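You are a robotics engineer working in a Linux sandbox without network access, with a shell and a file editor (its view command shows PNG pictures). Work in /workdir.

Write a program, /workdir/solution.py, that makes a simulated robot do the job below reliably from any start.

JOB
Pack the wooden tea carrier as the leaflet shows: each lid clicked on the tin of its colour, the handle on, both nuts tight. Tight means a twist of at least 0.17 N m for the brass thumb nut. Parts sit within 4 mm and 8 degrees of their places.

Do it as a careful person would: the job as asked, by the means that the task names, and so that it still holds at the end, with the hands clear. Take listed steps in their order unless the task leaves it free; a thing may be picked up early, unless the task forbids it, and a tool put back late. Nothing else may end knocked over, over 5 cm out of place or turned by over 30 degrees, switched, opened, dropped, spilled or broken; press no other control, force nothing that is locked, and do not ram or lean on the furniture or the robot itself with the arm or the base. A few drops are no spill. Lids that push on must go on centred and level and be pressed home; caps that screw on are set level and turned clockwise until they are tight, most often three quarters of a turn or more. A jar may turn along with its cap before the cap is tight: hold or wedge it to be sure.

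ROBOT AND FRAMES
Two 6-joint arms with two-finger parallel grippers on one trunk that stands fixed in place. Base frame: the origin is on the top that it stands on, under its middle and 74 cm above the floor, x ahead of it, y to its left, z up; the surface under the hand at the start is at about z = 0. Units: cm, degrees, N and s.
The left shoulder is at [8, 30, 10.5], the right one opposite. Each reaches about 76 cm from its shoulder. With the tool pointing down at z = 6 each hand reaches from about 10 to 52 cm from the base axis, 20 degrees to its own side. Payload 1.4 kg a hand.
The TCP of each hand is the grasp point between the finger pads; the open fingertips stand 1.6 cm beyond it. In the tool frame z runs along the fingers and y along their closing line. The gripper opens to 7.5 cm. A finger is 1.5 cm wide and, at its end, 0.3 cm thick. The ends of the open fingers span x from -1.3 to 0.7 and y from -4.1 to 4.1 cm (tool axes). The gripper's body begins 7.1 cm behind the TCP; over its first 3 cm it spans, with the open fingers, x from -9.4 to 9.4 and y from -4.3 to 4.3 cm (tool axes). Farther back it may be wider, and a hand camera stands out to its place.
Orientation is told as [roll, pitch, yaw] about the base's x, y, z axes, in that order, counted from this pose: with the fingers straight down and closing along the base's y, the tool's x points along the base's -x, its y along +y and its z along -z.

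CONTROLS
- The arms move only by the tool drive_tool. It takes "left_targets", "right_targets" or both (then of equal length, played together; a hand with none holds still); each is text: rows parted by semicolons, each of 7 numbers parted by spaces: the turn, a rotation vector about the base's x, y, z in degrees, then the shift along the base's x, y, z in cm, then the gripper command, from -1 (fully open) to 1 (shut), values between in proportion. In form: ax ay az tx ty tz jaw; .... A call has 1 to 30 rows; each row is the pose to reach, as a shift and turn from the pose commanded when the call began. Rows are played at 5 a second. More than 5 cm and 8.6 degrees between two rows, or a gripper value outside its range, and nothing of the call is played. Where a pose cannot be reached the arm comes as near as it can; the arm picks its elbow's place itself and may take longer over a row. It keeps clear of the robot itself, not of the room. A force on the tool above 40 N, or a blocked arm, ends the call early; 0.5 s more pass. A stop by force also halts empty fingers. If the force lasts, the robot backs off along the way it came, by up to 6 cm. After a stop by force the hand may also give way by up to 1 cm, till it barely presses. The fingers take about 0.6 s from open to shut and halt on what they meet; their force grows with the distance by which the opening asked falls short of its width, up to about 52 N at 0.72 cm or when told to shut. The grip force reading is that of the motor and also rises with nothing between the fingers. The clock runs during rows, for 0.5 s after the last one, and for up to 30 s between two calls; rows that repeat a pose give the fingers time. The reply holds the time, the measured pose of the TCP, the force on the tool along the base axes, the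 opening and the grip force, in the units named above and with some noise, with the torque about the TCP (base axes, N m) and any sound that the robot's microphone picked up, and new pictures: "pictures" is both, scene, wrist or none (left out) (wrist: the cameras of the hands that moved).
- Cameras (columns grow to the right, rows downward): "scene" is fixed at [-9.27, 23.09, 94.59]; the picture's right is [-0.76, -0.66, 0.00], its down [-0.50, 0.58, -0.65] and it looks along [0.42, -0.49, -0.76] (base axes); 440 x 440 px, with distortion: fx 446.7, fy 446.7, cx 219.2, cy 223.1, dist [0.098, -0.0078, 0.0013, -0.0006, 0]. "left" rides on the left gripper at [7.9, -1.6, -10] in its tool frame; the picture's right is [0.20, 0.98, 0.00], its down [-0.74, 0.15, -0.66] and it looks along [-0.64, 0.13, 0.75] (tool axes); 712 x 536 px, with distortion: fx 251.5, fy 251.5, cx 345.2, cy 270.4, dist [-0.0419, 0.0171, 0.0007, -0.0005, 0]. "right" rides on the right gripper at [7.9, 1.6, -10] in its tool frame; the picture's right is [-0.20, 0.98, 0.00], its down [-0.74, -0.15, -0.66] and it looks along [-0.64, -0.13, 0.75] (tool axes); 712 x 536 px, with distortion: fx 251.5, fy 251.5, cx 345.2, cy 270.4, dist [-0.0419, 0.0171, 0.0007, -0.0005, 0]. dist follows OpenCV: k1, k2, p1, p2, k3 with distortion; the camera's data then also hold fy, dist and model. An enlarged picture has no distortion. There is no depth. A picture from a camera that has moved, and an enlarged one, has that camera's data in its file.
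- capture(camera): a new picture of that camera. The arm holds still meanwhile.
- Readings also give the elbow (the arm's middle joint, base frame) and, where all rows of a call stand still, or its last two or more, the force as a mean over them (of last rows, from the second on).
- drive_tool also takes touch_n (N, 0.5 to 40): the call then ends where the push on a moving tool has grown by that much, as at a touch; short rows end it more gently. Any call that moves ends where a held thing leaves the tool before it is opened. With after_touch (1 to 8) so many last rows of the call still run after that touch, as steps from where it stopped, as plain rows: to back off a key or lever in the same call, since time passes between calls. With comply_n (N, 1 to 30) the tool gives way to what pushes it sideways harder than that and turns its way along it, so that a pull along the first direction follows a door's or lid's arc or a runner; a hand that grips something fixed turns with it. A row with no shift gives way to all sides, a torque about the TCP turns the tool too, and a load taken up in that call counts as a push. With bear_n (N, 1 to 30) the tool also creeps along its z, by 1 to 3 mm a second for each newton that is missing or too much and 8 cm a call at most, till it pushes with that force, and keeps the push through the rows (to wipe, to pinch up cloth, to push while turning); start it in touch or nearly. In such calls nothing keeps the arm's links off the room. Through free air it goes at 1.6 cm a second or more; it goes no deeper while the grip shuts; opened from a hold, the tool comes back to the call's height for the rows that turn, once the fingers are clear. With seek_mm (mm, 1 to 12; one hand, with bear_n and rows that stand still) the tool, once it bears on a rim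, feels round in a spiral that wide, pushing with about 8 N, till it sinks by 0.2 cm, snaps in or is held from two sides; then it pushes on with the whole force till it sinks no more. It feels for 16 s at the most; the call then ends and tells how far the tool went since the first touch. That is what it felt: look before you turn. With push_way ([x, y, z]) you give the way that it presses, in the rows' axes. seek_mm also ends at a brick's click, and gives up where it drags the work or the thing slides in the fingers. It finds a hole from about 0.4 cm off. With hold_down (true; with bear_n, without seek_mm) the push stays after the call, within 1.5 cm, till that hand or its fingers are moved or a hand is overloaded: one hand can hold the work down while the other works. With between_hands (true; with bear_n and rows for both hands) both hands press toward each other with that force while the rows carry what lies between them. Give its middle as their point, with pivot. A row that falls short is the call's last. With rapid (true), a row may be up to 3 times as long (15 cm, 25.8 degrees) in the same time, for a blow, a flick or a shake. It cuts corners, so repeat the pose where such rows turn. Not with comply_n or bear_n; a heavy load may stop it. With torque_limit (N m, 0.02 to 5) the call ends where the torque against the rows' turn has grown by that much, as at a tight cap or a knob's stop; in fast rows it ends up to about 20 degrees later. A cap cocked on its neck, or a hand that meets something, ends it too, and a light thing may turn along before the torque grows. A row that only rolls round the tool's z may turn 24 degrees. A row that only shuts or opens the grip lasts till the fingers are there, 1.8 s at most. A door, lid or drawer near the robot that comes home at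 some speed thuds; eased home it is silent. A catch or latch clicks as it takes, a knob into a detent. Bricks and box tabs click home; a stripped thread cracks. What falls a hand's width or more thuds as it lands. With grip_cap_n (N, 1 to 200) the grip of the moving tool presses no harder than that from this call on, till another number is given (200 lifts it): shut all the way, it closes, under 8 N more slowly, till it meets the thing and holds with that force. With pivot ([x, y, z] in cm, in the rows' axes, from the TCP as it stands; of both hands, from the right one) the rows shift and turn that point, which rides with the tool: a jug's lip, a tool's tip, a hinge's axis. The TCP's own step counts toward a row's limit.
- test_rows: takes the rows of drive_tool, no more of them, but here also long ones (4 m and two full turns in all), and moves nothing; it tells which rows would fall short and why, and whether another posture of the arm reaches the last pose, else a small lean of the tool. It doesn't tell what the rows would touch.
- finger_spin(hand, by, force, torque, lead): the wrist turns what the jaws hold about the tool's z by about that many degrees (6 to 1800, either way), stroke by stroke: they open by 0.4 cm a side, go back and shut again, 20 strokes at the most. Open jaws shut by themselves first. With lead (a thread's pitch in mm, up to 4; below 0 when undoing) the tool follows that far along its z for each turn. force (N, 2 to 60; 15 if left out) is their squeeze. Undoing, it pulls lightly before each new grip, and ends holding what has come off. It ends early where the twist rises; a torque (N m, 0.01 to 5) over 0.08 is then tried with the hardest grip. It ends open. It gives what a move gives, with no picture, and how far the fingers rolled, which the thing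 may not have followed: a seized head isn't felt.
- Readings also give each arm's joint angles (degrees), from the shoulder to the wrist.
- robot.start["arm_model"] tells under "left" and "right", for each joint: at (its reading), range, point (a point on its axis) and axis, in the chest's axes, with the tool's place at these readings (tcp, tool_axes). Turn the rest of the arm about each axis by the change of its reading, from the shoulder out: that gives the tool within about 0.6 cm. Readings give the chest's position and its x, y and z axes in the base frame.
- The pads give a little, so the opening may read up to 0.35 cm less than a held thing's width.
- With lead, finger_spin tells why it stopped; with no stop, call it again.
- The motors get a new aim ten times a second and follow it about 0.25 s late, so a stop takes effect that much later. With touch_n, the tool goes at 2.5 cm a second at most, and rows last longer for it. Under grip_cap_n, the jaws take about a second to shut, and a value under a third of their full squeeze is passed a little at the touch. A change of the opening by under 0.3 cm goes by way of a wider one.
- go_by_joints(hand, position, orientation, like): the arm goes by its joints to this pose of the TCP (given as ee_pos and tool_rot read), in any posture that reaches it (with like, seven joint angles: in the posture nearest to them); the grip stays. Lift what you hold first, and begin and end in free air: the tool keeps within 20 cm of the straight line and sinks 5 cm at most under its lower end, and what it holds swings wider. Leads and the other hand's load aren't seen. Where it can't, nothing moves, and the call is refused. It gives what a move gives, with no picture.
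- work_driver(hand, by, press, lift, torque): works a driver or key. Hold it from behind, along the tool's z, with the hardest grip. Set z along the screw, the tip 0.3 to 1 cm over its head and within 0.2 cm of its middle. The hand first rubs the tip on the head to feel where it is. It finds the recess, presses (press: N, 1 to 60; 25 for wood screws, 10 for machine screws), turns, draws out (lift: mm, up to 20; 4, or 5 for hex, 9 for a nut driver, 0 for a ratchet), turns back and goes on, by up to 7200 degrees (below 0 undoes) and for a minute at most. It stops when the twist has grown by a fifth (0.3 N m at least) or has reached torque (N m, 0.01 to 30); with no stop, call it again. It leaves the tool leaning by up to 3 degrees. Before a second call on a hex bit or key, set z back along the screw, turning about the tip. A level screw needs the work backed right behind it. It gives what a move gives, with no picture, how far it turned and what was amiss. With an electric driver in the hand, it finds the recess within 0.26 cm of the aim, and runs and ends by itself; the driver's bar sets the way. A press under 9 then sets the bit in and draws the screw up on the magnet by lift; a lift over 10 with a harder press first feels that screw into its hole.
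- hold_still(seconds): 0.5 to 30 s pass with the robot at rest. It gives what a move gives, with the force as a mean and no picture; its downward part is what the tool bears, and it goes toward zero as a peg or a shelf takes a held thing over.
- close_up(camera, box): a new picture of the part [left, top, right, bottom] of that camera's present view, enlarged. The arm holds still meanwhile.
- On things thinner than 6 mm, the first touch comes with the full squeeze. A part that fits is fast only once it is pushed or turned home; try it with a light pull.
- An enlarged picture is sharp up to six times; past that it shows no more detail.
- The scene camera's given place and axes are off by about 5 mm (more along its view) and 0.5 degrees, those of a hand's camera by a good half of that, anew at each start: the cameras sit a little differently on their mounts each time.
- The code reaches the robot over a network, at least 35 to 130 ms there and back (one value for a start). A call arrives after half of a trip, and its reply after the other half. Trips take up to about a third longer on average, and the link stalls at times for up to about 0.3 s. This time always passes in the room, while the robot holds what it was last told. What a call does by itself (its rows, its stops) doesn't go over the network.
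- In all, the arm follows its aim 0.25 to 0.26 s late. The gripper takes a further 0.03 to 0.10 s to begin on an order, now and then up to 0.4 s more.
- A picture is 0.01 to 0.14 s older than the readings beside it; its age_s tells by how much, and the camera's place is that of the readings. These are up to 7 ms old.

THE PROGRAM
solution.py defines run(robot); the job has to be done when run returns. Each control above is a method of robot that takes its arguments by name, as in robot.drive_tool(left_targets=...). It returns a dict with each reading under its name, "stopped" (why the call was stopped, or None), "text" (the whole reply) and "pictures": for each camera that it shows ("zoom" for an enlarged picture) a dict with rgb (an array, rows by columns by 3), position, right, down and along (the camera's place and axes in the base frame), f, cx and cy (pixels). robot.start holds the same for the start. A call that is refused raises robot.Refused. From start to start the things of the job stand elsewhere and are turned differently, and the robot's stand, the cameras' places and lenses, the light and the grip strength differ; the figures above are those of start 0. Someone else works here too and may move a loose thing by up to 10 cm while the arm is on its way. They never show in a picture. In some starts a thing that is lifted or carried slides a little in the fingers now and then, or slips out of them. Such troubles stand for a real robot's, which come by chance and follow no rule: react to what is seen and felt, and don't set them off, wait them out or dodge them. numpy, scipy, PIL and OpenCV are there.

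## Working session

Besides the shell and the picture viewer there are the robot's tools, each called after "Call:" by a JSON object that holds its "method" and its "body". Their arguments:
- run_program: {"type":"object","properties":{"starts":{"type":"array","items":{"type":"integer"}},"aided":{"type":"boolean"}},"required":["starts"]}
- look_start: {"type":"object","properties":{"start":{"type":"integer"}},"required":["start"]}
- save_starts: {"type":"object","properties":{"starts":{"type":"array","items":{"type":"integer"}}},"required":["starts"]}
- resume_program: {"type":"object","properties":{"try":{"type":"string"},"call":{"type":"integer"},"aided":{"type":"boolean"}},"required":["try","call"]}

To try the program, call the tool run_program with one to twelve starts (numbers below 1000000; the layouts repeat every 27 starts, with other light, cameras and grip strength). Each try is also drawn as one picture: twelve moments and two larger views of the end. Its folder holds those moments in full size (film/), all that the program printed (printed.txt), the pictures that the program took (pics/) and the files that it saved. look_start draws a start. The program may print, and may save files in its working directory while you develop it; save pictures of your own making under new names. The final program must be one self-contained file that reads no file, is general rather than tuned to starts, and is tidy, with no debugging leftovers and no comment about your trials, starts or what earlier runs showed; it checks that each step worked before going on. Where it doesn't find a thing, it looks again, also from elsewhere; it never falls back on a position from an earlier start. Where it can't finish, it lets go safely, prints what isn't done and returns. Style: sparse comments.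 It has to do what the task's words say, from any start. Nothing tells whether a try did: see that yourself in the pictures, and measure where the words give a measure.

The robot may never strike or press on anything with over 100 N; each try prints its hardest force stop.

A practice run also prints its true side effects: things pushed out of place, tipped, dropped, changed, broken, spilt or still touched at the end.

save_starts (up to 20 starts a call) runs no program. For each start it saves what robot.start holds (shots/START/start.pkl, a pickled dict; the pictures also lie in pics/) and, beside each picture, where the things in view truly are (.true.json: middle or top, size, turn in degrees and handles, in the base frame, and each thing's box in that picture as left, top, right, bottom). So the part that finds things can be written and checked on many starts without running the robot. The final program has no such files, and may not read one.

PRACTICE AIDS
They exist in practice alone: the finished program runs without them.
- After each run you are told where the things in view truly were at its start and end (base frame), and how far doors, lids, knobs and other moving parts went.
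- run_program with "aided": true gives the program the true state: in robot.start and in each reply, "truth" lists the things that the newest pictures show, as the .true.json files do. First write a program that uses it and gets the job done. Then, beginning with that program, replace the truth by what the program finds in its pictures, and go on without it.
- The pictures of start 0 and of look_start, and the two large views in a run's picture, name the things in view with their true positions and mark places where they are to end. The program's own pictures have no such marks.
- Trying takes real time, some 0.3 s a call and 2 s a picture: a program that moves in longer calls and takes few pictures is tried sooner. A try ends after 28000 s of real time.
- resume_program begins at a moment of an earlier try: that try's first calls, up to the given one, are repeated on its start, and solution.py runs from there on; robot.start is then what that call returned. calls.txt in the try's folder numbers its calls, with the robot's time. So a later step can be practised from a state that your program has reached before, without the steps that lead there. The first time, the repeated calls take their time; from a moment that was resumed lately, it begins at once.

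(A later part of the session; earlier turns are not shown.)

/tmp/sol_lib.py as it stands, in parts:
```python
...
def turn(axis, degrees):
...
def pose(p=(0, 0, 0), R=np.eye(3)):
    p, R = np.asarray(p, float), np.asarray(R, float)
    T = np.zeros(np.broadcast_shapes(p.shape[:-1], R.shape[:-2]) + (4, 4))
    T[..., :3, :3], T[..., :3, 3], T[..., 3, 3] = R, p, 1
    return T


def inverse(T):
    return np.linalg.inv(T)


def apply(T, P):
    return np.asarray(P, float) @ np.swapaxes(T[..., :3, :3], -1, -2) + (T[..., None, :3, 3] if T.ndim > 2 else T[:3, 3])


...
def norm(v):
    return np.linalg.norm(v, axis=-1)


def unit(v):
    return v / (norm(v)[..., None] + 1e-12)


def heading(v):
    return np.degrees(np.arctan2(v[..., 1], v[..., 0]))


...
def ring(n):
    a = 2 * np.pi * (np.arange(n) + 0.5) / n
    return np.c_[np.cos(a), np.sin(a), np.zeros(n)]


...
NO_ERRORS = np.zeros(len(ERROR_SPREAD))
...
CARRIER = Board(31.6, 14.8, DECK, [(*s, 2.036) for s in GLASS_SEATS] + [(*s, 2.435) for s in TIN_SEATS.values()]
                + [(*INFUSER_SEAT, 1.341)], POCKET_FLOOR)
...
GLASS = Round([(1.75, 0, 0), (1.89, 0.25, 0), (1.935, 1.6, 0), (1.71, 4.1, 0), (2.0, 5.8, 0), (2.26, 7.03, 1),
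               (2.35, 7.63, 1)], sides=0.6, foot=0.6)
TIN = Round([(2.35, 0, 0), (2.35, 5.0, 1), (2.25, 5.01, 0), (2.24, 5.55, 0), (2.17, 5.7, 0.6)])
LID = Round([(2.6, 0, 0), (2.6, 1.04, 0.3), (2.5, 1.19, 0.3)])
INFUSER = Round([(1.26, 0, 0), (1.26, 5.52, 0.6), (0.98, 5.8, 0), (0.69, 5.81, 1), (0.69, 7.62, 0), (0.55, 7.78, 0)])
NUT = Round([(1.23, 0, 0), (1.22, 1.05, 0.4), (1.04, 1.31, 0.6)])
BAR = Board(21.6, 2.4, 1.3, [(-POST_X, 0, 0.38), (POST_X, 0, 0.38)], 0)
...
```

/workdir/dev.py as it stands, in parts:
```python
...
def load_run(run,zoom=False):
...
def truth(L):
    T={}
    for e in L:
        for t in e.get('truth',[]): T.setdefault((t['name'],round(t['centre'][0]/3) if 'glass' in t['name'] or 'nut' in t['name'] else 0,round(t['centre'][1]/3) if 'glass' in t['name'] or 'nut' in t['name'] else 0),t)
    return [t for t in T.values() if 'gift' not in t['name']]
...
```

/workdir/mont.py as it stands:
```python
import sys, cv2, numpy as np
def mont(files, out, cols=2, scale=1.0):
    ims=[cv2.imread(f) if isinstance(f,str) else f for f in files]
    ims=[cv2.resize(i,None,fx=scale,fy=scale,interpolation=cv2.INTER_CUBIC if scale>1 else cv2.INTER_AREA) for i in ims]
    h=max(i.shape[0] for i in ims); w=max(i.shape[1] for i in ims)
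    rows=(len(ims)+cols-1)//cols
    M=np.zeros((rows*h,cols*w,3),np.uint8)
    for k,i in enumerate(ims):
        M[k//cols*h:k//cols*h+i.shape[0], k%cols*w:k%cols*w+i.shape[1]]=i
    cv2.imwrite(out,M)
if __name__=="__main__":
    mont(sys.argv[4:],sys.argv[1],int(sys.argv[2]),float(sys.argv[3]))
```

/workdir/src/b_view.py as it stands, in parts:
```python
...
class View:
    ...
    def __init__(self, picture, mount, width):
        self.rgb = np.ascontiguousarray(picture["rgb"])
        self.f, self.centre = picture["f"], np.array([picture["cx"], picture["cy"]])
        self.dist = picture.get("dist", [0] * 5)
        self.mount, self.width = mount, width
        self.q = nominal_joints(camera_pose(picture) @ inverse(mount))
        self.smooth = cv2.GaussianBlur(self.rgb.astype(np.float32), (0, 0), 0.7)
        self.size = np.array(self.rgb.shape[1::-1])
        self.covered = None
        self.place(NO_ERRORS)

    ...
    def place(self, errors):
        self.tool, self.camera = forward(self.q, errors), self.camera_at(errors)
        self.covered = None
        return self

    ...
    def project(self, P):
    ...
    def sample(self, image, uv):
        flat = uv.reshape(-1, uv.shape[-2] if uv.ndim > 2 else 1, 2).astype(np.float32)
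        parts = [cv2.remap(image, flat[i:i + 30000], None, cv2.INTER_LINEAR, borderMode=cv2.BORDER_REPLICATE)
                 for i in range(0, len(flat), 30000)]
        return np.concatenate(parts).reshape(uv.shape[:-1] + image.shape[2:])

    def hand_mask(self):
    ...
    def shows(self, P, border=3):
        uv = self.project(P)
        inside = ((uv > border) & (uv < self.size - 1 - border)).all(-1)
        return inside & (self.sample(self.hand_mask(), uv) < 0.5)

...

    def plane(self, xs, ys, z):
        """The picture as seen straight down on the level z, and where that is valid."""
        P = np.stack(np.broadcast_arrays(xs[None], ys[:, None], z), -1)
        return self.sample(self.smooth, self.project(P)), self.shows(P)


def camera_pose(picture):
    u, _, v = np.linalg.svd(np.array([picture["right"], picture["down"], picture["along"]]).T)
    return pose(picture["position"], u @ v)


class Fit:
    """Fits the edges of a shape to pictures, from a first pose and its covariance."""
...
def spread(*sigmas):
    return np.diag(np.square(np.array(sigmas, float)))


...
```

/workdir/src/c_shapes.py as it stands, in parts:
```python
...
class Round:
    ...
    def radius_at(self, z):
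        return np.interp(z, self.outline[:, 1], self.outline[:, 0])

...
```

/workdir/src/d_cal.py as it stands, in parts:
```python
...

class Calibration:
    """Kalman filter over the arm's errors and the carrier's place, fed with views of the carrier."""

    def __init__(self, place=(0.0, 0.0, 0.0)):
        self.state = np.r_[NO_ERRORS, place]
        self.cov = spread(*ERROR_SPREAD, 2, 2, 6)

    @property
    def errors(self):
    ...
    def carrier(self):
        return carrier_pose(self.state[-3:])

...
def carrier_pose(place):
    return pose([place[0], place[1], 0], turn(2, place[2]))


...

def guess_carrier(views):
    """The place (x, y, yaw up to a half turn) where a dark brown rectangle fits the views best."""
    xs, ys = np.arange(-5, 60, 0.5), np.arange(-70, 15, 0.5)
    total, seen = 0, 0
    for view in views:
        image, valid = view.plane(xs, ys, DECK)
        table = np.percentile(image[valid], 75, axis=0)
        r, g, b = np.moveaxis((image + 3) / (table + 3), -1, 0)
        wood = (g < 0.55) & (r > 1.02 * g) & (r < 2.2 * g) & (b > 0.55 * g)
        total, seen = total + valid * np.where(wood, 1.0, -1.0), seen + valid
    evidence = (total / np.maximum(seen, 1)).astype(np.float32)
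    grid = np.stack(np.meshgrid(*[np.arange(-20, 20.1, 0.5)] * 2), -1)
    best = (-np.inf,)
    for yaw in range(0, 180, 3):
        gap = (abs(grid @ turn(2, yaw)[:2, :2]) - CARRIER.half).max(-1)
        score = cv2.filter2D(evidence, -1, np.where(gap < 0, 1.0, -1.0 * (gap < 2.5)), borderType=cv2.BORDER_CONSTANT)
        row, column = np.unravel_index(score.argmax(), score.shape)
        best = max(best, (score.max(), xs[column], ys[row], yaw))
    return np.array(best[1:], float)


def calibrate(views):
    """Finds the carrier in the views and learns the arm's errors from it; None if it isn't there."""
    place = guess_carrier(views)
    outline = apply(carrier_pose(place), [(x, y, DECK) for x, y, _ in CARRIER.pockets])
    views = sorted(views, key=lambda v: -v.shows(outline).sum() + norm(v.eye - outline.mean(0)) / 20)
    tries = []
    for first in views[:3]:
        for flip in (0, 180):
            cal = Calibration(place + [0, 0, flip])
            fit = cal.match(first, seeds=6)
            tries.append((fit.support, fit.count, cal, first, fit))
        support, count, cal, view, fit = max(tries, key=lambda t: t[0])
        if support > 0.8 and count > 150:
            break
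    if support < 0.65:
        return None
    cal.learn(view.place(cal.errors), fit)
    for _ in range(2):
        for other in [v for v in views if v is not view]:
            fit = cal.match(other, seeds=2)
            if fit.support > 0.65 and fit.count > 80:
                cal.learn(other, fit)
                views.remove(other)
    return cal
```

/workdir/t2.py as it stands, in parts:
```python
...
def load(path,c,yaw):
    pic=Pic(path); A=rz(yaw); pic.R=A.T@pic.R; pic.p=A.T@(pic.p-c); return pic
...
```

View /workdir/v/a.png

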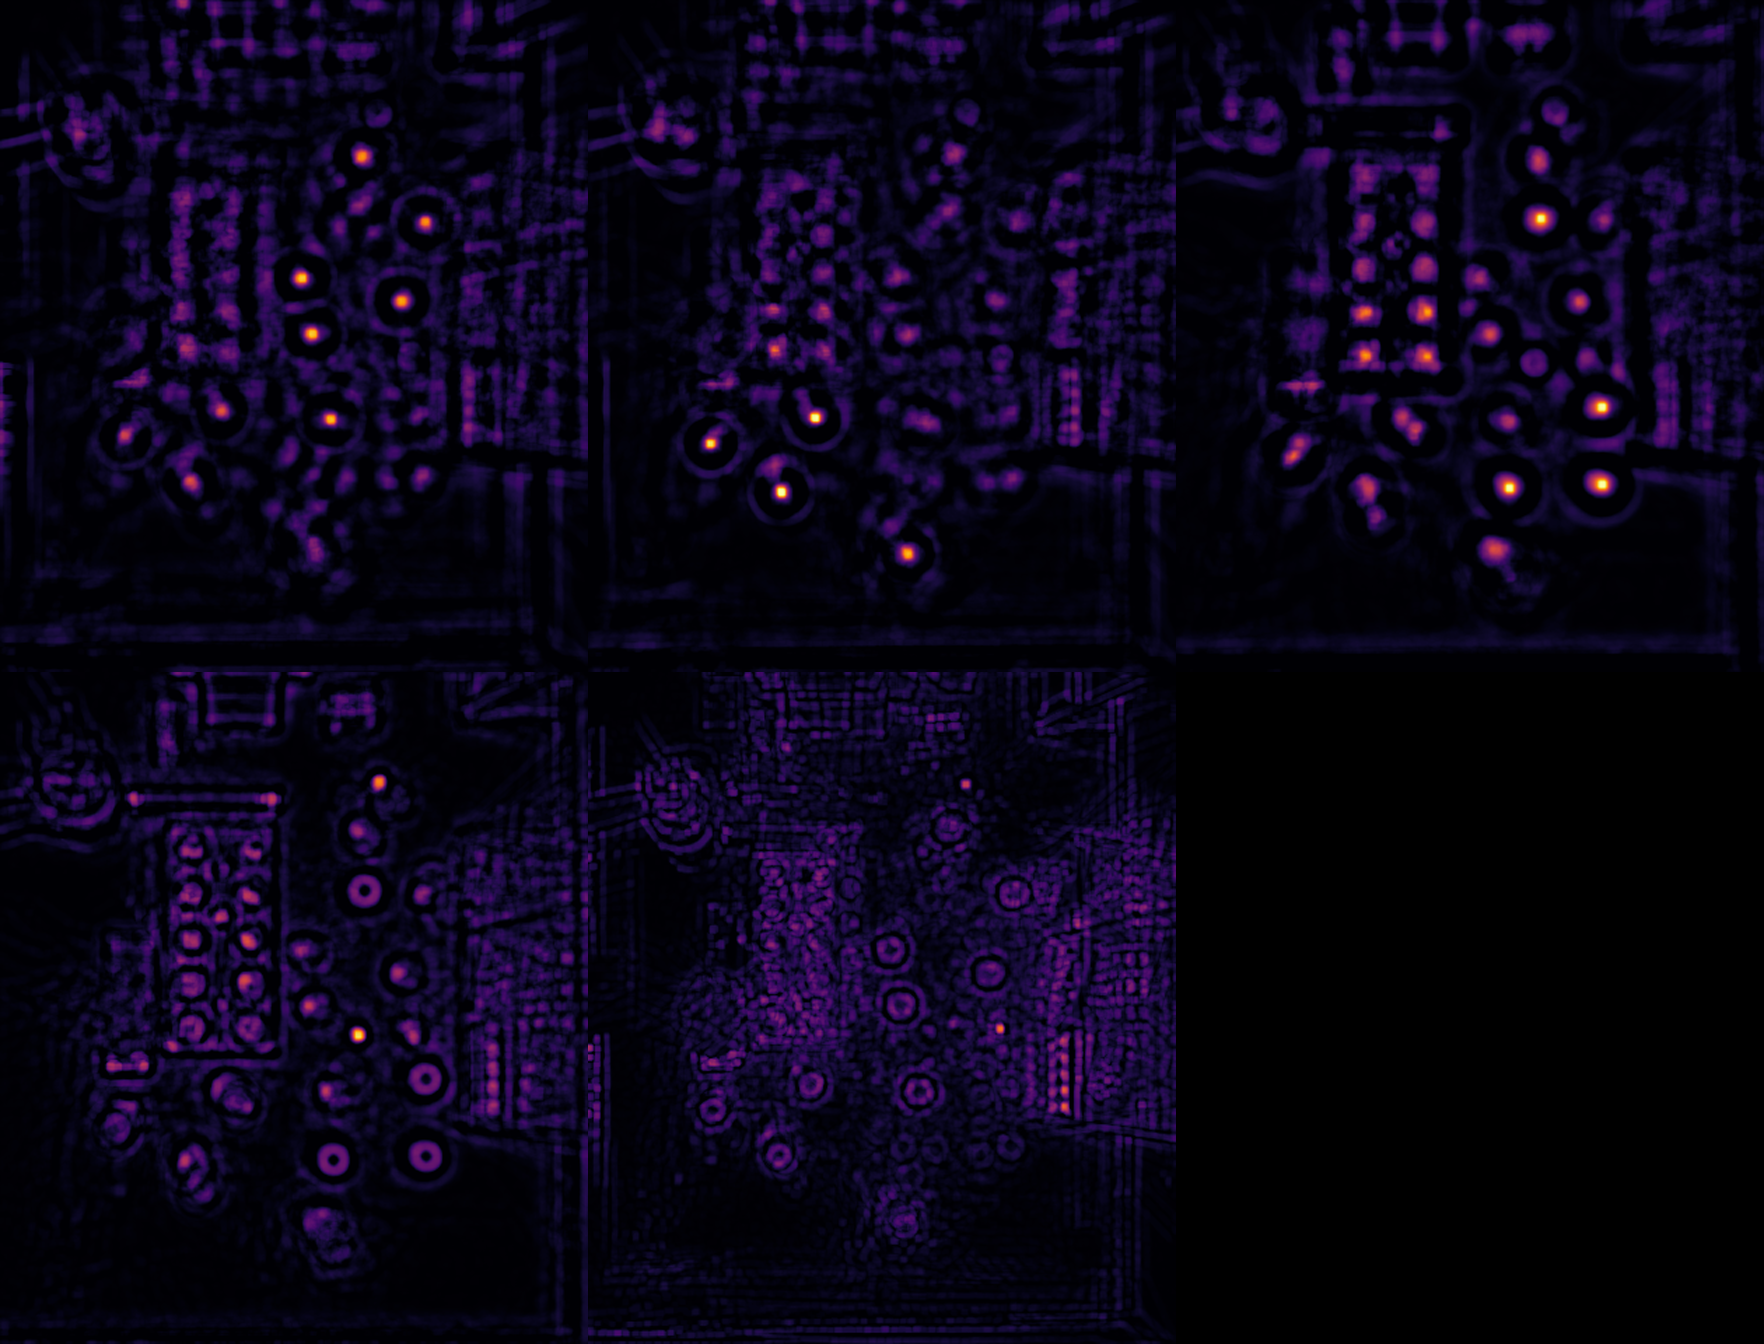

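```bash
cd /workdir && python3 - <<'E'
s=open('src/b_view.py').read()
old=s[s.index("    def plane(self"):s.index("def camera_pose")]
new='''    def plane(self, grid, z):
        """The picture as seen straight down on the level z, and where that is valid."""
        uv = cv2.resize(self.project(grid.knots + z * Z).astype(np.float32), grid.size, interpolation=cv2.INTER_LINEAR)
        valid = cv2.remap(1 - self.hand_mask(), uv, None, cv2.INTER_NEAREST)
        return cv2.remap(self.smooth, uv, None, cv2.INTER_LINEAR, borderMode=cv2.BORDER_REPLICATE), valid

    def table_colour(self):
        if self.white is None:
            image, valid = self.plane(Grid(self.eye[:2] - 35, self.eye[:2] + 35, 1.0), 0)
            self.white = np.percentile(image[valid > 0] if valid.any() else self.smooth.reshape(-1, 3), 70, axis=0) + 3
        return self.white


class Grid:
    def __init__(self, low, high, cell):
        self.low, self.cell = np.array(low, float), cell
        count = np.ceil((high - self.low) / (4 * cell)).astype(int)
        self.size = tuple(4 * count)
        self.knots = self.at(np.stack(np.meshgrid(*map(np.arange, count)), -1) * 4 + 1.5)
        self.points = self.at(np.stack(np.meshgrid(*map(np.arange, self.size)), -1))

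    def at(self, index):
        return np.concatenate([self.low + self.cell * index, 0 * index[..., :1]], -1)

    def offsets(self, radius):
        n = int(radius / self.cell) + 1
        return np.stack(np.meshgrid(*[np.arange(-n, n + 1) * self.cell] * 2), -1)


def convolve(image, kernel):
    return cv2.filter2D(np.float32(image), -1, np.float32(kernel), borderType=cv2.BORDER_CONSTANT)


'''
s=s.replace(old,new).replace("        self.covered = None\n        self.place(NO_ERRORS)","        self.white = None\n        self.place(NO_ERRORS)")
open('src/b_view.py','w').write(s)
s=open('src/d_cal.py').read()
old=s[s.index("def guess_carrier"):s.index("def calibrate")]
new='''def guess_board(views, board, is_wood, others=()):
    """The place (x, y, yaw up to a half turn) where a wooden rectangle fits the views best."""
    grid = Grid(*TABLE, 0.5)
    total, seen = 0, 0
    for view in views:
        image, valid = view.plane(grid, board.height)
        wood = is_wood(*np.moveaxis((image + 3) / view.table_colour(), -1, 0))
        total, seen = total + valid * np.where(wood, 1.0, -1.0), seen + valid
    evidence = total / np.maximum(seen, 1)
    for shape, T in others:
        evidence[shape.distance(apply(inverse(T), grid.points + Z)) < 0.5] = -1
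    offsets, best = grid.offsets(norm(board.half) + 2), (-np.inf,)
    for yaw in range(0, 180, 3):
        gap = (abs(offsets @ turn(2, yaw)[:2, :2]) - board.half).max(-1)
        score = convolve(evidence, np.where(gap < 0, 1.0, -0.5 * (gap < 2)))
        best = max(best, (score.max(), *grid.points.reshape(-1, 3)[score.argmax(), :2], yaw))
    return np.array(best[1:], float)


def dark_wood(r, g, b):
    return (g < 0.55) & (r > 1.02 * g) & (r < 2.2 * g) & (b > 0.55 * g)


def light_wood(r, g, b):
    return (r > 1.12 * g) & (r < 1.6 * g) & (b > 0.55 * g) & (b < 0.92 * g)


'''
s=s.replace(old,new).replace("guess_carrier(views)","guess_board(views, CARRIER, dark_wood)")
s=s.replace("class Calibration:","TABLE = (np.array([-14.0, -78.0]), np.array([72.0, 20.0]))\n\n\nclass Calibration:")
open('src/d_cal.py','w').write(s)
E
cat > src/e_find.py <<'E'


# ---------------------------------------------------------------- finding things

def ring_peaks(views, grid, radius, z, count):
    """Places where the views agree on a level circle of this size and height."""
    field = np.zeros((3,) + grid.size[::-1], np.float32)
    for view in views:
        image, valid = view.plane(grid, z)
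        level = 8 * (cv2.transform(image, np.full((1, 3), 1 / 3)) + 25)
        gx, gy = cv2.Sobel(image, cv2.CV_32F, 1, 0), cv2.Sobel(image, cv2.CV_32F, 0, 1)
        xx, yy, xy = (cv2.transform(a * b, np.ones((1, 3))) / level ** 2 for a, b in ((gx, gx), (gy, gy), (gx, gy)))
        distance = cv2.resize(np.float32(norm(grid.knots + z * Z - view.eye)), grid.size)
        weight = cv2.erode(valid, None) * np.minimum(1, 28 / distance) ** 3 * max(view.eye[2] - z, 1) / distance
        edge = weight / (xx + yy + 0.03 ** 2)
        field += np.stack([weight, edge * (xx - yy), edge * 2 * xy])
    offsets = grid.offsets(radius + 0.6)
    band, angle = np.exp(-0.5 * ((norm(offsets) - radius) / 0.15) ** 2), 2 * np.radians(heading(offsets))
    seen, a, b = (convolve(f, k * band / band.sum()) for f, k in zip(field, (1, np.cos(angle), np.sin(angle))))
    score = (a + b) / (seen + 0.15)
    peak = (score >= cv2.dilate(score, np.ones((9, 9)))) & (score > 0.12)
    order = np.argsort(-score[peak])[:count]
    return grid.points[peak][order], score[peak][order]


def tints(view, shape, T, heights=(), top=0.0):
    """Colours on a round part's wall at these heights and on its top, as shares of the table's."""
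    u = ring(24)
    eye = apply(inverse(T), view.eye)
    P = [shape.radius_at(z) * u + z * Z for z in heights]
    P = [p[(unit(eye - p) * u).sum(1) > 0.25] for p in P]
    P = apply(T, np.concatenate(P + [share * top * u + shape.height * Z for share in (0.4, 0.8) if top]))
    if len(P) == 0:
        return np.zeros((0, 3))
    return ((view.sample(view.smooth, view.project(P)) + 3) / view.table_colour())[view.shows(P)]
E
cat > t11.py <<'E'
from dev import *
K={'glass':(GLASS,2.3,7.5,6,dict(heights=(7.35,))),'tin':(TIN,2.2,5.6,4,dict(heights=(.8,1.3,4.2,4.6))),'lid':(LID,2.55,1.0,4,dict(top=2.4)),'nut':(NUT,1.17,1.0,2,dict(heights=(.6,),top=1)),'infuser':(INFUSER,.69,7.3,1,dict(heights=(6.6,7.1),top=.5))}
def hs(c):
    l=np.log(c); a,b=l[:,0]-l[:,1],(l[:,0]+l[:,1])/2-l[:,2]
    return np.median(a),np.median(b),np.median(l.mean(1))
for run in sys.argv[1:]:
    L,V=load_run(run); cal=pickle.load(open(run+'/cal.pkl','rb')); tr=truth(L); car=tr[0]
    G=cal.carrier@inverse(carrier_pose([*car['centre'][:2],cal.state[-1]]))
    V=[v.place(cal.errors) for v in V[1:]]
    grid=Grid(*TABLE,0.2)
    for k,(sh,r,z,n,kw) in K.items():
        t=time.time(); P,S=ring_peaks(V,grid,r,z,40); t1=time.time()-t
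        keep=CARRIER.distance(apply(inverse(cal.carrier),P+Z))>r-.5
        print(run,k,round(t1,1))
        for p,s in list(zip(P[keep],S[keep]))[:n+3]:
            pts=p+np.r_[ring(8)*sh.radius,ring(8)*sh.radius+sh.height*Z]
            vs=sorted(V,key=lambda v:-(v.shows(pts).mean()**3/norm(v.eye-p)))[:4]
            F=[Fit([v],sh,pose(p),spread(.3,.3,.1,.3,.3,.01),0.5) for v in vs]
            near=min(tr,key=lambda x:norm(apply(G,x['centre'])[:2]-p[:2])); d=norm(apply(G,near['centre'])[:2]-p[:2])
            c=np.concatenate([tints(v,sh,f.pose,**kw) for v,f in zip(vs,F)])
            print('   ',p[:2].round(1),'%.2f'%s,np.round([f.support for f in F],2),np.round([f.surprise for f in F],1),np.round(hs(c),2) if len(c) else '', near['name'] if d<2 else '-','%.2f'%d if d<2 else '')
    t=time.time(); print('bar',guess_board(V,BAR,light_wood,[(CARRIER,cal.carrier)]),[(apply(G,x['centre']),x['yaw']) for x in tr if 'bar' in x['name']],time.time()-t)
E
python3 t11.py runs/006_start12 runs/006_start5 runs/006_start22
```

```text
runs/006_start12 glass 0.6
    [ 32.6 -29.8] 0.72 [0.91 0.92 0.93 0.87] [0.5 0.1 0.8 0.4] [ 0.18  0.54 -0.5 ] tea glass 0.03
    [ 31.  -21.8] 0.72 [0.87 0.91 0.75 0.94] [0.4 0.5 0.5 0.5] [ 0.15  0.43 -0.6 ] tea glass 0.14
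    [ 35.2 -42. ] 0.69 [0.78 0.86 0.83 0.93] [0.5 0.8 0.3 0.6] [ 0.11  0.33 -0.42] tea glass 0.12
    [ 45.4 -25.2] 0.65 [0.89 0.87 0.87 0.81] [0.4 0.5 0.4 0.6] [ 0.13  0.36 -0.45] tea glass 0.17
    [39.6 -4.4] 0.63 [0.9  0.81 0.83 0.9 ] [0.6 0.6 0.6 0.7] [ 0.13  0.36 -0.46] tea glass 0.12
    [ 48.6 -13.8] 0.62 [0.86 0.89 0.88 0.72] [0.6 0.5 0.8 0.6] [ 0.13  0.39 -0.42] tea glass 0.21
    [ 19.6 -41. ] 0.45 [0.34 0.37 0.29 0.16] [1.2 0.9 0.5 1. ] [ 0.05  0.   -0.59] red tin 1.06
    [  5.8 -44.2] 0.42 [0.44 0.34 0.1  0.2 ] [0.7 0.7 0.8 1.5] [-0.04 -0.08  0.07] blue tin 1.28
    [ 15.  -50.8] 0.42 [0.28 0.38 0.24 0.15] [0.2 0.9 0.3 0.6] [ 0.15  0.15 -0.54] yellow tin 1.56
runs/006_start12 tin 0.4
    [ 15.6 -52.4] 0.86 [0.91 0.87 0.96 0.71] [0.5 0.5 0.7 0.6] [ 0.21  0.85 -0.72] yellow tin 0.24
    [ 20.4 -41.8] 0.84 [0.81 0.83 0.8  0.83] [0.2 1.1 0.4 1.1] [ 0.59  0.34 -1.05] red tin 0.13
    [  5.4 -45.4] 0.78 [0.8  0.68 0.88 0.83] [1.5 1.1 1.3 0.9] [-0.18 -0.42 -0.95] blue tin 0.03
    [ 33.6 -61.2] 0.67 [0.79 0.72 0.87 0.9 ] [0.4 0.8 0.6 0.5] [-0.35  0.19 -0.97] green tin 0.24
    [-1.8 -0.2] 0.34 [0.21 0.24 0.19 0.14] [0.4 0.3 0.8 0.3] [-0.03 -0.12 -1.42] - 
    [-13.6 -35.4] 0.32 [0.1  0.16 0.21 0.  ] [0.2 1.3 0.2 0. ] [ 0.01  0.02 -0.08] - 
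    [-13.8 -34.4] 0.32 [0.13 0.2  0.03 0.  ] [0.3 0.9 0.3 0. ] [ 0.01  0.02 -0.08] - 
runs/006_start12 lid 0.5
    [ 48.8 -51.2] 0.87 [0.89 0.89 0.9  0.91] [0.8 0.6 0.5 0.6] [-0.39 -0.71 -0.57] blue lid 0.25
    [ 35.6 -51.8] 0.87 [0.88 0.91 0.85 0.91] [0.6 0.3 0.6 0.9] [ 0.18  1.21 -0.44] - 
    [ 48.8 -40.2] 0.86 [0.9  0.92 0.92 0.89] [0.5 0.6 0.7 0.8] [ 1.    0.51 -0.77] red lid 0.25
    [ 40.  -13.4] 0.83 [0.89 0.92 0.93 0.89] [0.5 0.5 0.3 1. ] [-0.41  0.16 -0.85] green lid 0.08
    [ 33.2 -60.6] 0.50 [0.22 0.54 0.39 0.27] [0.2 0.7 0.3 1.1] [-0.35  0.19 -0.96] green tin 0.54
    [ 32.8 -29.8] 0.46 [0.23 0.23 0.26 0.17] [0.2 1.  0.9 0.2] [-0.02 -0.03 -0.19] tea glass 0.23
    [ 15.4 -51.8] 0.46 [0.23 0.3  0.32 0.37] [1.3 0.5 0.5 0.1] [ 0.2   0.72 -0.72] yellow tin 0.51
runs/006_start12 nut 0.5
    [ 39.2 -34. ] 0.77 [0.9  0.83 0.71 0.79] [0.3 0.4 0.3 0.4] [ 0.25  1.17 -0.8 ] - 
    [42.   2.2] 0.63 [0.44 0.73 0.82 0.78] [0.2 0.7 0.5 0.6] [ 0.2   0.8  -0.65] - 
    [26.8 -0.2] 0.40 [0.36 0.46 0.31 0.42] [0.6 0.8 0.6 0.2] [ 0.18  0.31 -0.36] - 
    [ 32.  -29.8] 0.40 [0.49 0.49 0.31 0.56] [0.2 0.6 0.4 0.8] [-0.02 -0.03 -0.17] tea glass 0.58
    [ 14.2 -52. ] 0.39 [0.32 0.44 0.19 0.31] [0.5 0.3 0.4 1.2] [ 0.21  0.98 -0.68] yellow tin 1.22
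runs/006_start12 infuser 0.4
    [ 46.8 -33. ] 0.52 [0.72 0.88 0.89 0.93] [0.6 0.6 0.8 1.2] [ 0.02  0.01 -1.24] tea infuser 0.25
    [ 56.  -44.2] 0.43 [0.33 0.28 0.3  0.4 ] [0.8 0.4 0.6 0.8] [ 0.25  0.82 -0.71] - 
    [41.8  1.8] 0.43 [0.64 0.22 0.1  0.24] [1.3 1.7 0.8 1.2] [-0.    0.    0.05] - 
    [ 56.  -41.8] 0.43 [0.26 0.26 0.3  0.28] [1.1 0.4 0.4 0.7] [-0.19 -0.45 -0.96] - 
bar [17.  -0.5  0. ] [(array([16.975, -0.212,  0.7  ]), -1.0)] 0.29901576042175293
runs/006_start5 glass 0.5
    [ 46.  -46.2] 0.67 [0.8  0.88 0.83 0.91] [0.6 0.7 0.7 0.7] [ 0.18  0.6  -0.61] tea glass 0.11
    [29.6 -4.6] 0.65 [0.87 0.93 0.93 0.76] [0.7 0.8 0.8 1.1] [ 0.16  0.5  -0.56] tea glass 0.30
    [ 46.2 -37.6] 0.62 [0.79 0.82 0.81 0.88] [0.9 0.6 0.6 0.8] [ 0.19  0.66 -0.66] tea glass 0.19
    [ 22.2 -55. ] 0.62 [0.68 0.86 0.82 0.83] [0.4 0.7 0.8 0.9] [ 0.19  0.56 -0.61] tea glass 0.07
    [ 48.  -28.6] 0.62 [0.87 0.72 0.86 0.86] [0.7 0.4 0.2 0.6] [ 0.16  0.41 -0.55] tea glass 0.07
    [ 57.6 -32. ] 0.59 [0.7  0.81 0.8  0.82] [0.4 0.4 0.6 0.6] [ 0.14  0.41 -0.52] tea glass 0.13
    [  8.8 -51. ] 0.44 [0.32 0.37 0.25 0.07] [0.4 0.8 0.3 0.4] [ 0.17  0.14 -0.48] yellow tin 1.84
    [-13.4 -35.8] 0.41 [0.11 0.22 0.15 0.  ] [0.7 0.5 0.2 0. ] [ 0.14  0.23 -0.69] - 
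    [ 24.2 -65.2] 0.38 [0.12 0.33 0.19 0.1 ] [0.3 0.9 0.9 0.8] [-0.    0.01 -0.16] blue lid 0.63
runs/006_start5 tin 0.4
    [  8.8 -53. ] 0.83 [0.94 0.89 0.89 0.81] [0.8 0.8 0.8 1.3] [ 0.22  0.95 -0.76] yellow tin 0.20
    [ 35.4 -29.6] 0.80 [0.61 0.84 0.85 0.77] [0.4 1.  1.  0.7] [-0.17 -0.42 -1.  ] blue tin 0.07
    [ 58.2 -53.4] 0.69 [0.82 0.84 0.84 0.88] [1.  0.3 0.8 0.6] [ 0.8   0.45 -0.86] red tin 0.25
    [ 31.2 -74.4] 0.66 [0.83 0.92 0.93 0.97] [0.5 0.5 0.6 0.6] [-0.36  0.19 -1.02] green tin 0.27
    [-2. -1.] 0.36 [0.23 0.29 0.2  0.27] [0.4 0.5 0.5 0.8] [-0.01 -0.08 -1.42] - 
    [ 22.6 -56.2] 0.34 [0.37 0.25 0.24 0.21] [1.1 0.6 0.5 0.4] [-0.01 -0.04 -0.12] tea glass 1.32
    [ 67.  -51.6] 0.32 [0.28 0.27 0.22 0.31] [0.9 0.3 1.1 1.1] [ 0.2   0.21 -1.08] - 
runs/006_start5 lid 0.5
    [ 38.4 -45.4] 0.84 [0.9  0.89 0.9  0.92] [0.8 0.6 0.6 0.7] [-0.42  0.12 -0.62] green lid 0.12
    [ 46.4 -56.2] 0.84 [0.94 0.92 0.93 0.94] [0.3 0.3 0.6 0.5] [ 0.97  0.49 -0.8 ] red lid 0.07
    [ 57.6 -17.6] 0.81 [0.87 0.91 0.95 0.96] [0.7 0.4 0.5 0.5] [ 0.17  1.08 -0.33] - 
    [ 23.4 -65.4] 0.76 [0.93 0.88 0.82 0.83] [0.7 0.7 0.5 0.5] [-0.48 -0.83 -0.66] blue lid 0.22
    [  8.8 -52.2] 0.44 [0.35 0.3  0.38 0.46] [1.6 1.  0.4 1. ] [ 0.21  0.81 -0.64] yellow tin 0.64
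    [ 35.2 -29.4] 0.44 [0.46 0.37 0.34 0.42] [1.2 1.1 0.6 0.7] [-0.13 -0.34 -0.91] blue tin 0.25
    [ 57.6 -53.2] 0.42 [0.35 0.35 0.43 0.44] [1.1 0.7 1.2 1.3] [ 0.79  0.44 -0.92] red tin 0.41
runs/006_start5 nut 0.5
    [ 41.4 -17. ] 0.79 [0.88 0.91 0.86 0.83] [0.7 0.8 0.8 0.4] [ 0.25  1.19 -0.65] - 
    [ 40.2 -67.6] 0.66 [0.92 0.92 0.91 0.87] [0.5 1.1 0.8 0.3] [ 0.27  1.24 -1.07] - 
    [ 28.8 -10.4] 0.46 [0.3  0.38 0.47 0.41] [0.3 0.8 0.8 1. ] [ 0.19  0.32 -0.42] - 
    [ 48.6 -12.2] 0.40 [0.33 0.39 0.46 0.34] [0.2 0.2 0.4 0.7] [ 0.2   0.32 -0.39] - 
    [  7.6 -52. ] 0.36 [0.45 0.25 0.24 0.24] [0.3 0.2 0.1 0.7] [ 0.21  1.05 -0.53] yellow tin 1.55
runs/006_start5 infuser 0.4
    [ 65.4 -52.4] 0.52 [0.21 0.28 0.24 0.31] [0.2 0.4 0.5 0.3] [-0.24 -0.53 -0.87] - 
    [ 65.4 -54.8] 0.51 [0.29 0.25 0.35 0.34] [0.5 0.8 0.7 0.4] [ 0.26  0.8  -0.65] - 
    [ 65.4 -47.8] 0.51 [0.32 0.28 0.29 0.34] [0.7 0.7 0.9 0.4] [ 0.16  0.17 -0.89] - 
    [ 65.4 -50. ] 0.51 [0.29 0.25 0.32 0.26] [0.5 0.6 0.8 0.2] [ 0.15  0.18 -0.86] - 
bar [ 38.5 -11.5 177. ] [(array([ 38.513, -11.133,   0.7  ]), -5.0)] 0.27469849586486816
runs/006_start22 glass 0.6
    [ 38.8 -16. ] 0.64 [0.74 0.86 0.97 0.9 ] [1.1 0.6 0.7 1. ] [ 0.15  0.42 -0.53] tea glass 0.10
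    [ 54.2 -48.6] 0.61 [0.86 0.88 0.67 0.85] [0.5 0.8 0.7 0.7] [ 0.18  0.51 -0.55] tea glass 0.22
    [ 52.  -20.6] 0.61 [0.75 0.78 0.85 0.89] [0.6 0.3 0.9 0.5] [ 0.17  0.54 -0.47] tea glass 0.09
    [46. -6.] 0.58 [0.86 0.83 0.88 0.92] [0.6 0.6 0.6 0.6] [ 0.13  0.49 -0.36] tea glass 0.01
    [ 53.2 -33.2] 0.58 [0.76 0.8  0.78 0.75] [0.9 0.5 0.3 0.4] [ 0.14  0.38 -0.49] tea glass 0.10
    [54.8 -5.6] 0.58 [0.93 0.8  0.89 0.83] [0.9 0.9 1.1 0.6] [ 0.13  0.38 -0.4 ] tea glass 0.23
    [ 15.2 -51.2] 0.47 [0.42 0.29 0.28 0.13] [0.6 0.2 0.5 0.4] [ 0.13  0.11 -0.55] red tin 1.74
    [ 35.8 -68. ] 0.45 [0.73 0.11 0.1  0.08] [0.6 0.9 0.2 0.3] [ 0.    0.03 -0.11] - 
    [  8.  -58.2] 0.42 [0.06 0.41 0.34 0.21] [1.2 1.  0.6 0.4] [ 0.06  0.12 -0.39] - 
runs/006_start22 tin 0.5
    [ 15.8 -53. ] 0.86 [0.83 0.92 0.92 0.68] [0.7 0.6 0.6 0.8] [ 0.64  0.39 -0.88] red tin 0.22
    [ 38.6 -28.4] 0.81 [0.7  0.76 0.69 0.85] [1.1 1.  0.9 1.3] [-0.16 -0.38 -0.95] blue tin 0.09
    [  7.8 -60.6] 0.77 [0.66 0.88 0.92 0.93] [0.6 0.3 0.4 0.5] [ 0.23  1.05 -0.7 ] yellow tin 0.28
    [ 42.4 -41. ] 0.72 [0.85 0.87 0.79 0.76] [0.7 0.9 0.8 0.5] [-0.35  0.21 -0.79] green tin 0.01
    [ 22.8 -45.8] 0.43 [0.32 0.46 0.11 0.13] [1.5 1.2 0.5 1. ] [-0.01 -0.   -0.06] - 
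    [  8.2 -55.8] 0.35 [0.22 0.24 0.15 0.19] [1.5 0.5 0.4 0.7] [ 0.01  0.02 -0.09] - 
    [-1.2 -1. ] 0.34 [0.21 0.25 0.2  0.34] [0.3 1.1 0.2 0.5] [-0.   -0.1  -1.32] - 
runs/006_start22 lid 0.5
    [ 25.2 -48.6] 0.87 [0.89 0.91 0.84 0.86] [1.  0.9 1.2 1. ] [ 0.16  1.34 -0.42] - 
    [ 38.4 -54.6] 0.86 [0.89 0.92 0.92 0.96] [0.6 0.4 0.6 0.4] [-0.42 -0.76 -0.6 ] blue lid 0.22
    [ 26.6 -66.8] 0.80 [0.93 0.98 0.92 0.9 ] [0.9 0.3 0.7 0.8] [ 1.03  0.57 -0.87] red lid 0.35
    [ 37.8 -68.6] 0.73 [0.67 0.92 0.92 0.91] [0.7 0.6 0.7 0.8] [-0.45  0.2  -0.77] green lid 0.22
    [ 42. -41.] 0.48 [0.32 0.34 0.39 0.42] [0.6 0.4 1.1 2. ] [-0.37  0.23 -0.74] green tin 0.39
    [ 38.4 -28.6] 0.47 [0.4  0.34 0.32 0.27] [1.1 0.3 1.  0.2] [-0.11 -0.28 -0.78] blue tin 0.35
    [ 15.6 -52.2] 0.46 [0.38 0.27 0.39 0.39] [0.6 0.8 0.5 1.2] [ 0.22  0.17 -0.68] red tin 0.67
runs/006_start22 nut 0.5
    [ 45.2 -22. ] 0.75 [0.83 0.86 0.89 0.63] [0.7 0.5 0.8 0.4] [ 0.24  1.18 -0.65] - 
    [ 49.4 -42. ] 0.71 [0.52 0.87 0.68 0.75] [0.5 0.2 0.7 0.3] [ 0.24  1.19 -0.66] - 
    [17.2 -4.4] 0.48 [0.38 0.31 0.33 0.35] [0.3 0.6 0.9 0.6] [ 0.19  0.34 -0.39] - 
    [37.2 -4.8] 0.45 [0.33 0.47 0.41 0.35] [0.7 0.5 0.9 0.1] [ 0.17  0.29 -0.32] - 
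    [ 47. -34.] 0.33 [0.33 0.52 0.23 0.35] [1.1 0.9 0.2 0.2] [ 0.03  0.08 -0.56] tea infuser 1.40
runs/006_start22 infuser 0.5
    [ 47.  -32.8] 0.56 [0.89 0.76 0.95 0.94] [0.8 0.6 1.  1.2] [ 0.04  0.04 -1.18] tea infuser 0.23
    [ 62.  -50.6] 0.52 [0.25 0.34 0.38 0.3 ] [0.3 1.1 0.7 0.7] [ 0.25  0.83 -0.7 ] - 
    [ 62.  -48.4] 0.51 [0.24 0.3  0.18 0.28] [0.6 0.7 0.8 0.5] [-0.11 -0.35 -0.97] - 
    [ 61.6 -41.2] 0.40 [0.36 0.34 0.34 0.34] [1.2 0.5 0.5 0.5] [ 0.17  0.2  -0.94] - 
bar [27. -5.  0.] [(array([27.091, -4.7  ,  0.7  ]), -1.0)] 0.3766782283782959
```

```bash
cd /workdir && cat > t12.py <<'E'
from dev import *
def features(view):
    grey=cv2.cvtColor(view.rgb,cv2.COLOR_RGB2GRAY)
    kp,d=cv2.SIFT_create(1500,contrastThreshold=0.02).detectAndCompute(grey,np.uint8(view.hand_mask()<.5))
    K=np.array([[view.f,0,view.centre[0]],[0,view.f,view.centre[1]],[0,0,1]])
    xy=cv2.undistortPoints(np.float32([k.pt for k in kp])[:,None]-.25,K,np.array(view.dist,float))[:,0]
    return unit(np.c_[xy,np.ones(len(xy))]@view.camera[:3,:3].T),unit(np.sqrt(d))
def cloud(views):
    F=[features(v) for v in views]; out=[]
    for i,j in itertools.combinations(range(len(views)),2):
        (a,da),(b,db)=F[i],F[j]; base=views[j].eye-views[i].eye
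        if norm(base)<5: continue
        n=unit(np.cross(base,a)); like=np.where(abs(n@b.T)<0.012,da@db.T,0)
        k=like.argmax(1); good=(like.max(1)>0.88)&(like.argmax(0)[k]==np.arange(len(a)))
        a_,b_=a[good],b[k[good]]; c=(a_*b_).sum(1)
        s=((a_@base)-c*(b_@base))/(1-c*c+1e-9)
        P=views[i].eye+s[:,None]*a_
        out.append(P[(s>8)&(s<80)&(c<0.992)&(((P-views[j].eye)*b_).sum(1)>8)])
    return np.concatenate(out)
ims=[]
for run in sorted(glob.glob('runs/006*')):
    L,V=load_run(run); cal=pickle.load(open(run+'/cal.pkl','rb'))
    V=[v.place(cal.errors) for v in V]
    for sub in (V[:6],V[:6]+V[11:14]):
        t=time.time(); P=cloud(sub); P=P[P[:,2]>2]
        im=np.zeros((460,460,3),np.uint8)
        for p in P: cv2.circle(im,(int(p[0]*4+60),int(140-p[1]*4)),1,[int(x) for x in cv2.applyColorMap(np.uint8([[min(255,p[2]*8)]]),cv2.COLORMAP_JET)[0,0]],-1)
        ims.append(im); print(run,len(P),time.time()-t)
mont(ims,'v/a.png',4,1)
E
python3 t12.py
```

```text
runs/006_start1 165 1.472501516342163
runs/006_start1 712 3.7036006450653076
runs/006_start12 290 1.4760322570800781
runs/006_start12 1049 3.873090982437134
runs/006_start14 137 1.0081682205200195
runs/006_start14 691 2.6772377490997314
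runs/006_start15 206 1.1937685012817383
runs/006_start15 864 3.173292398452759
runs/006_start22 235 1.306884527206421
runs/006_start22 783 3.1729588508605957
runs/006_start23 215 1.4362525939941406
runs/006_start23 763 3.0590105056762695
runs/006_start4 203 1.2925360202789307
runs/006_start4 1010 4.5041961669921875
runs/006_start5 144 1.2302744388580322
runs/006_start5 517 2.809760570526123
```

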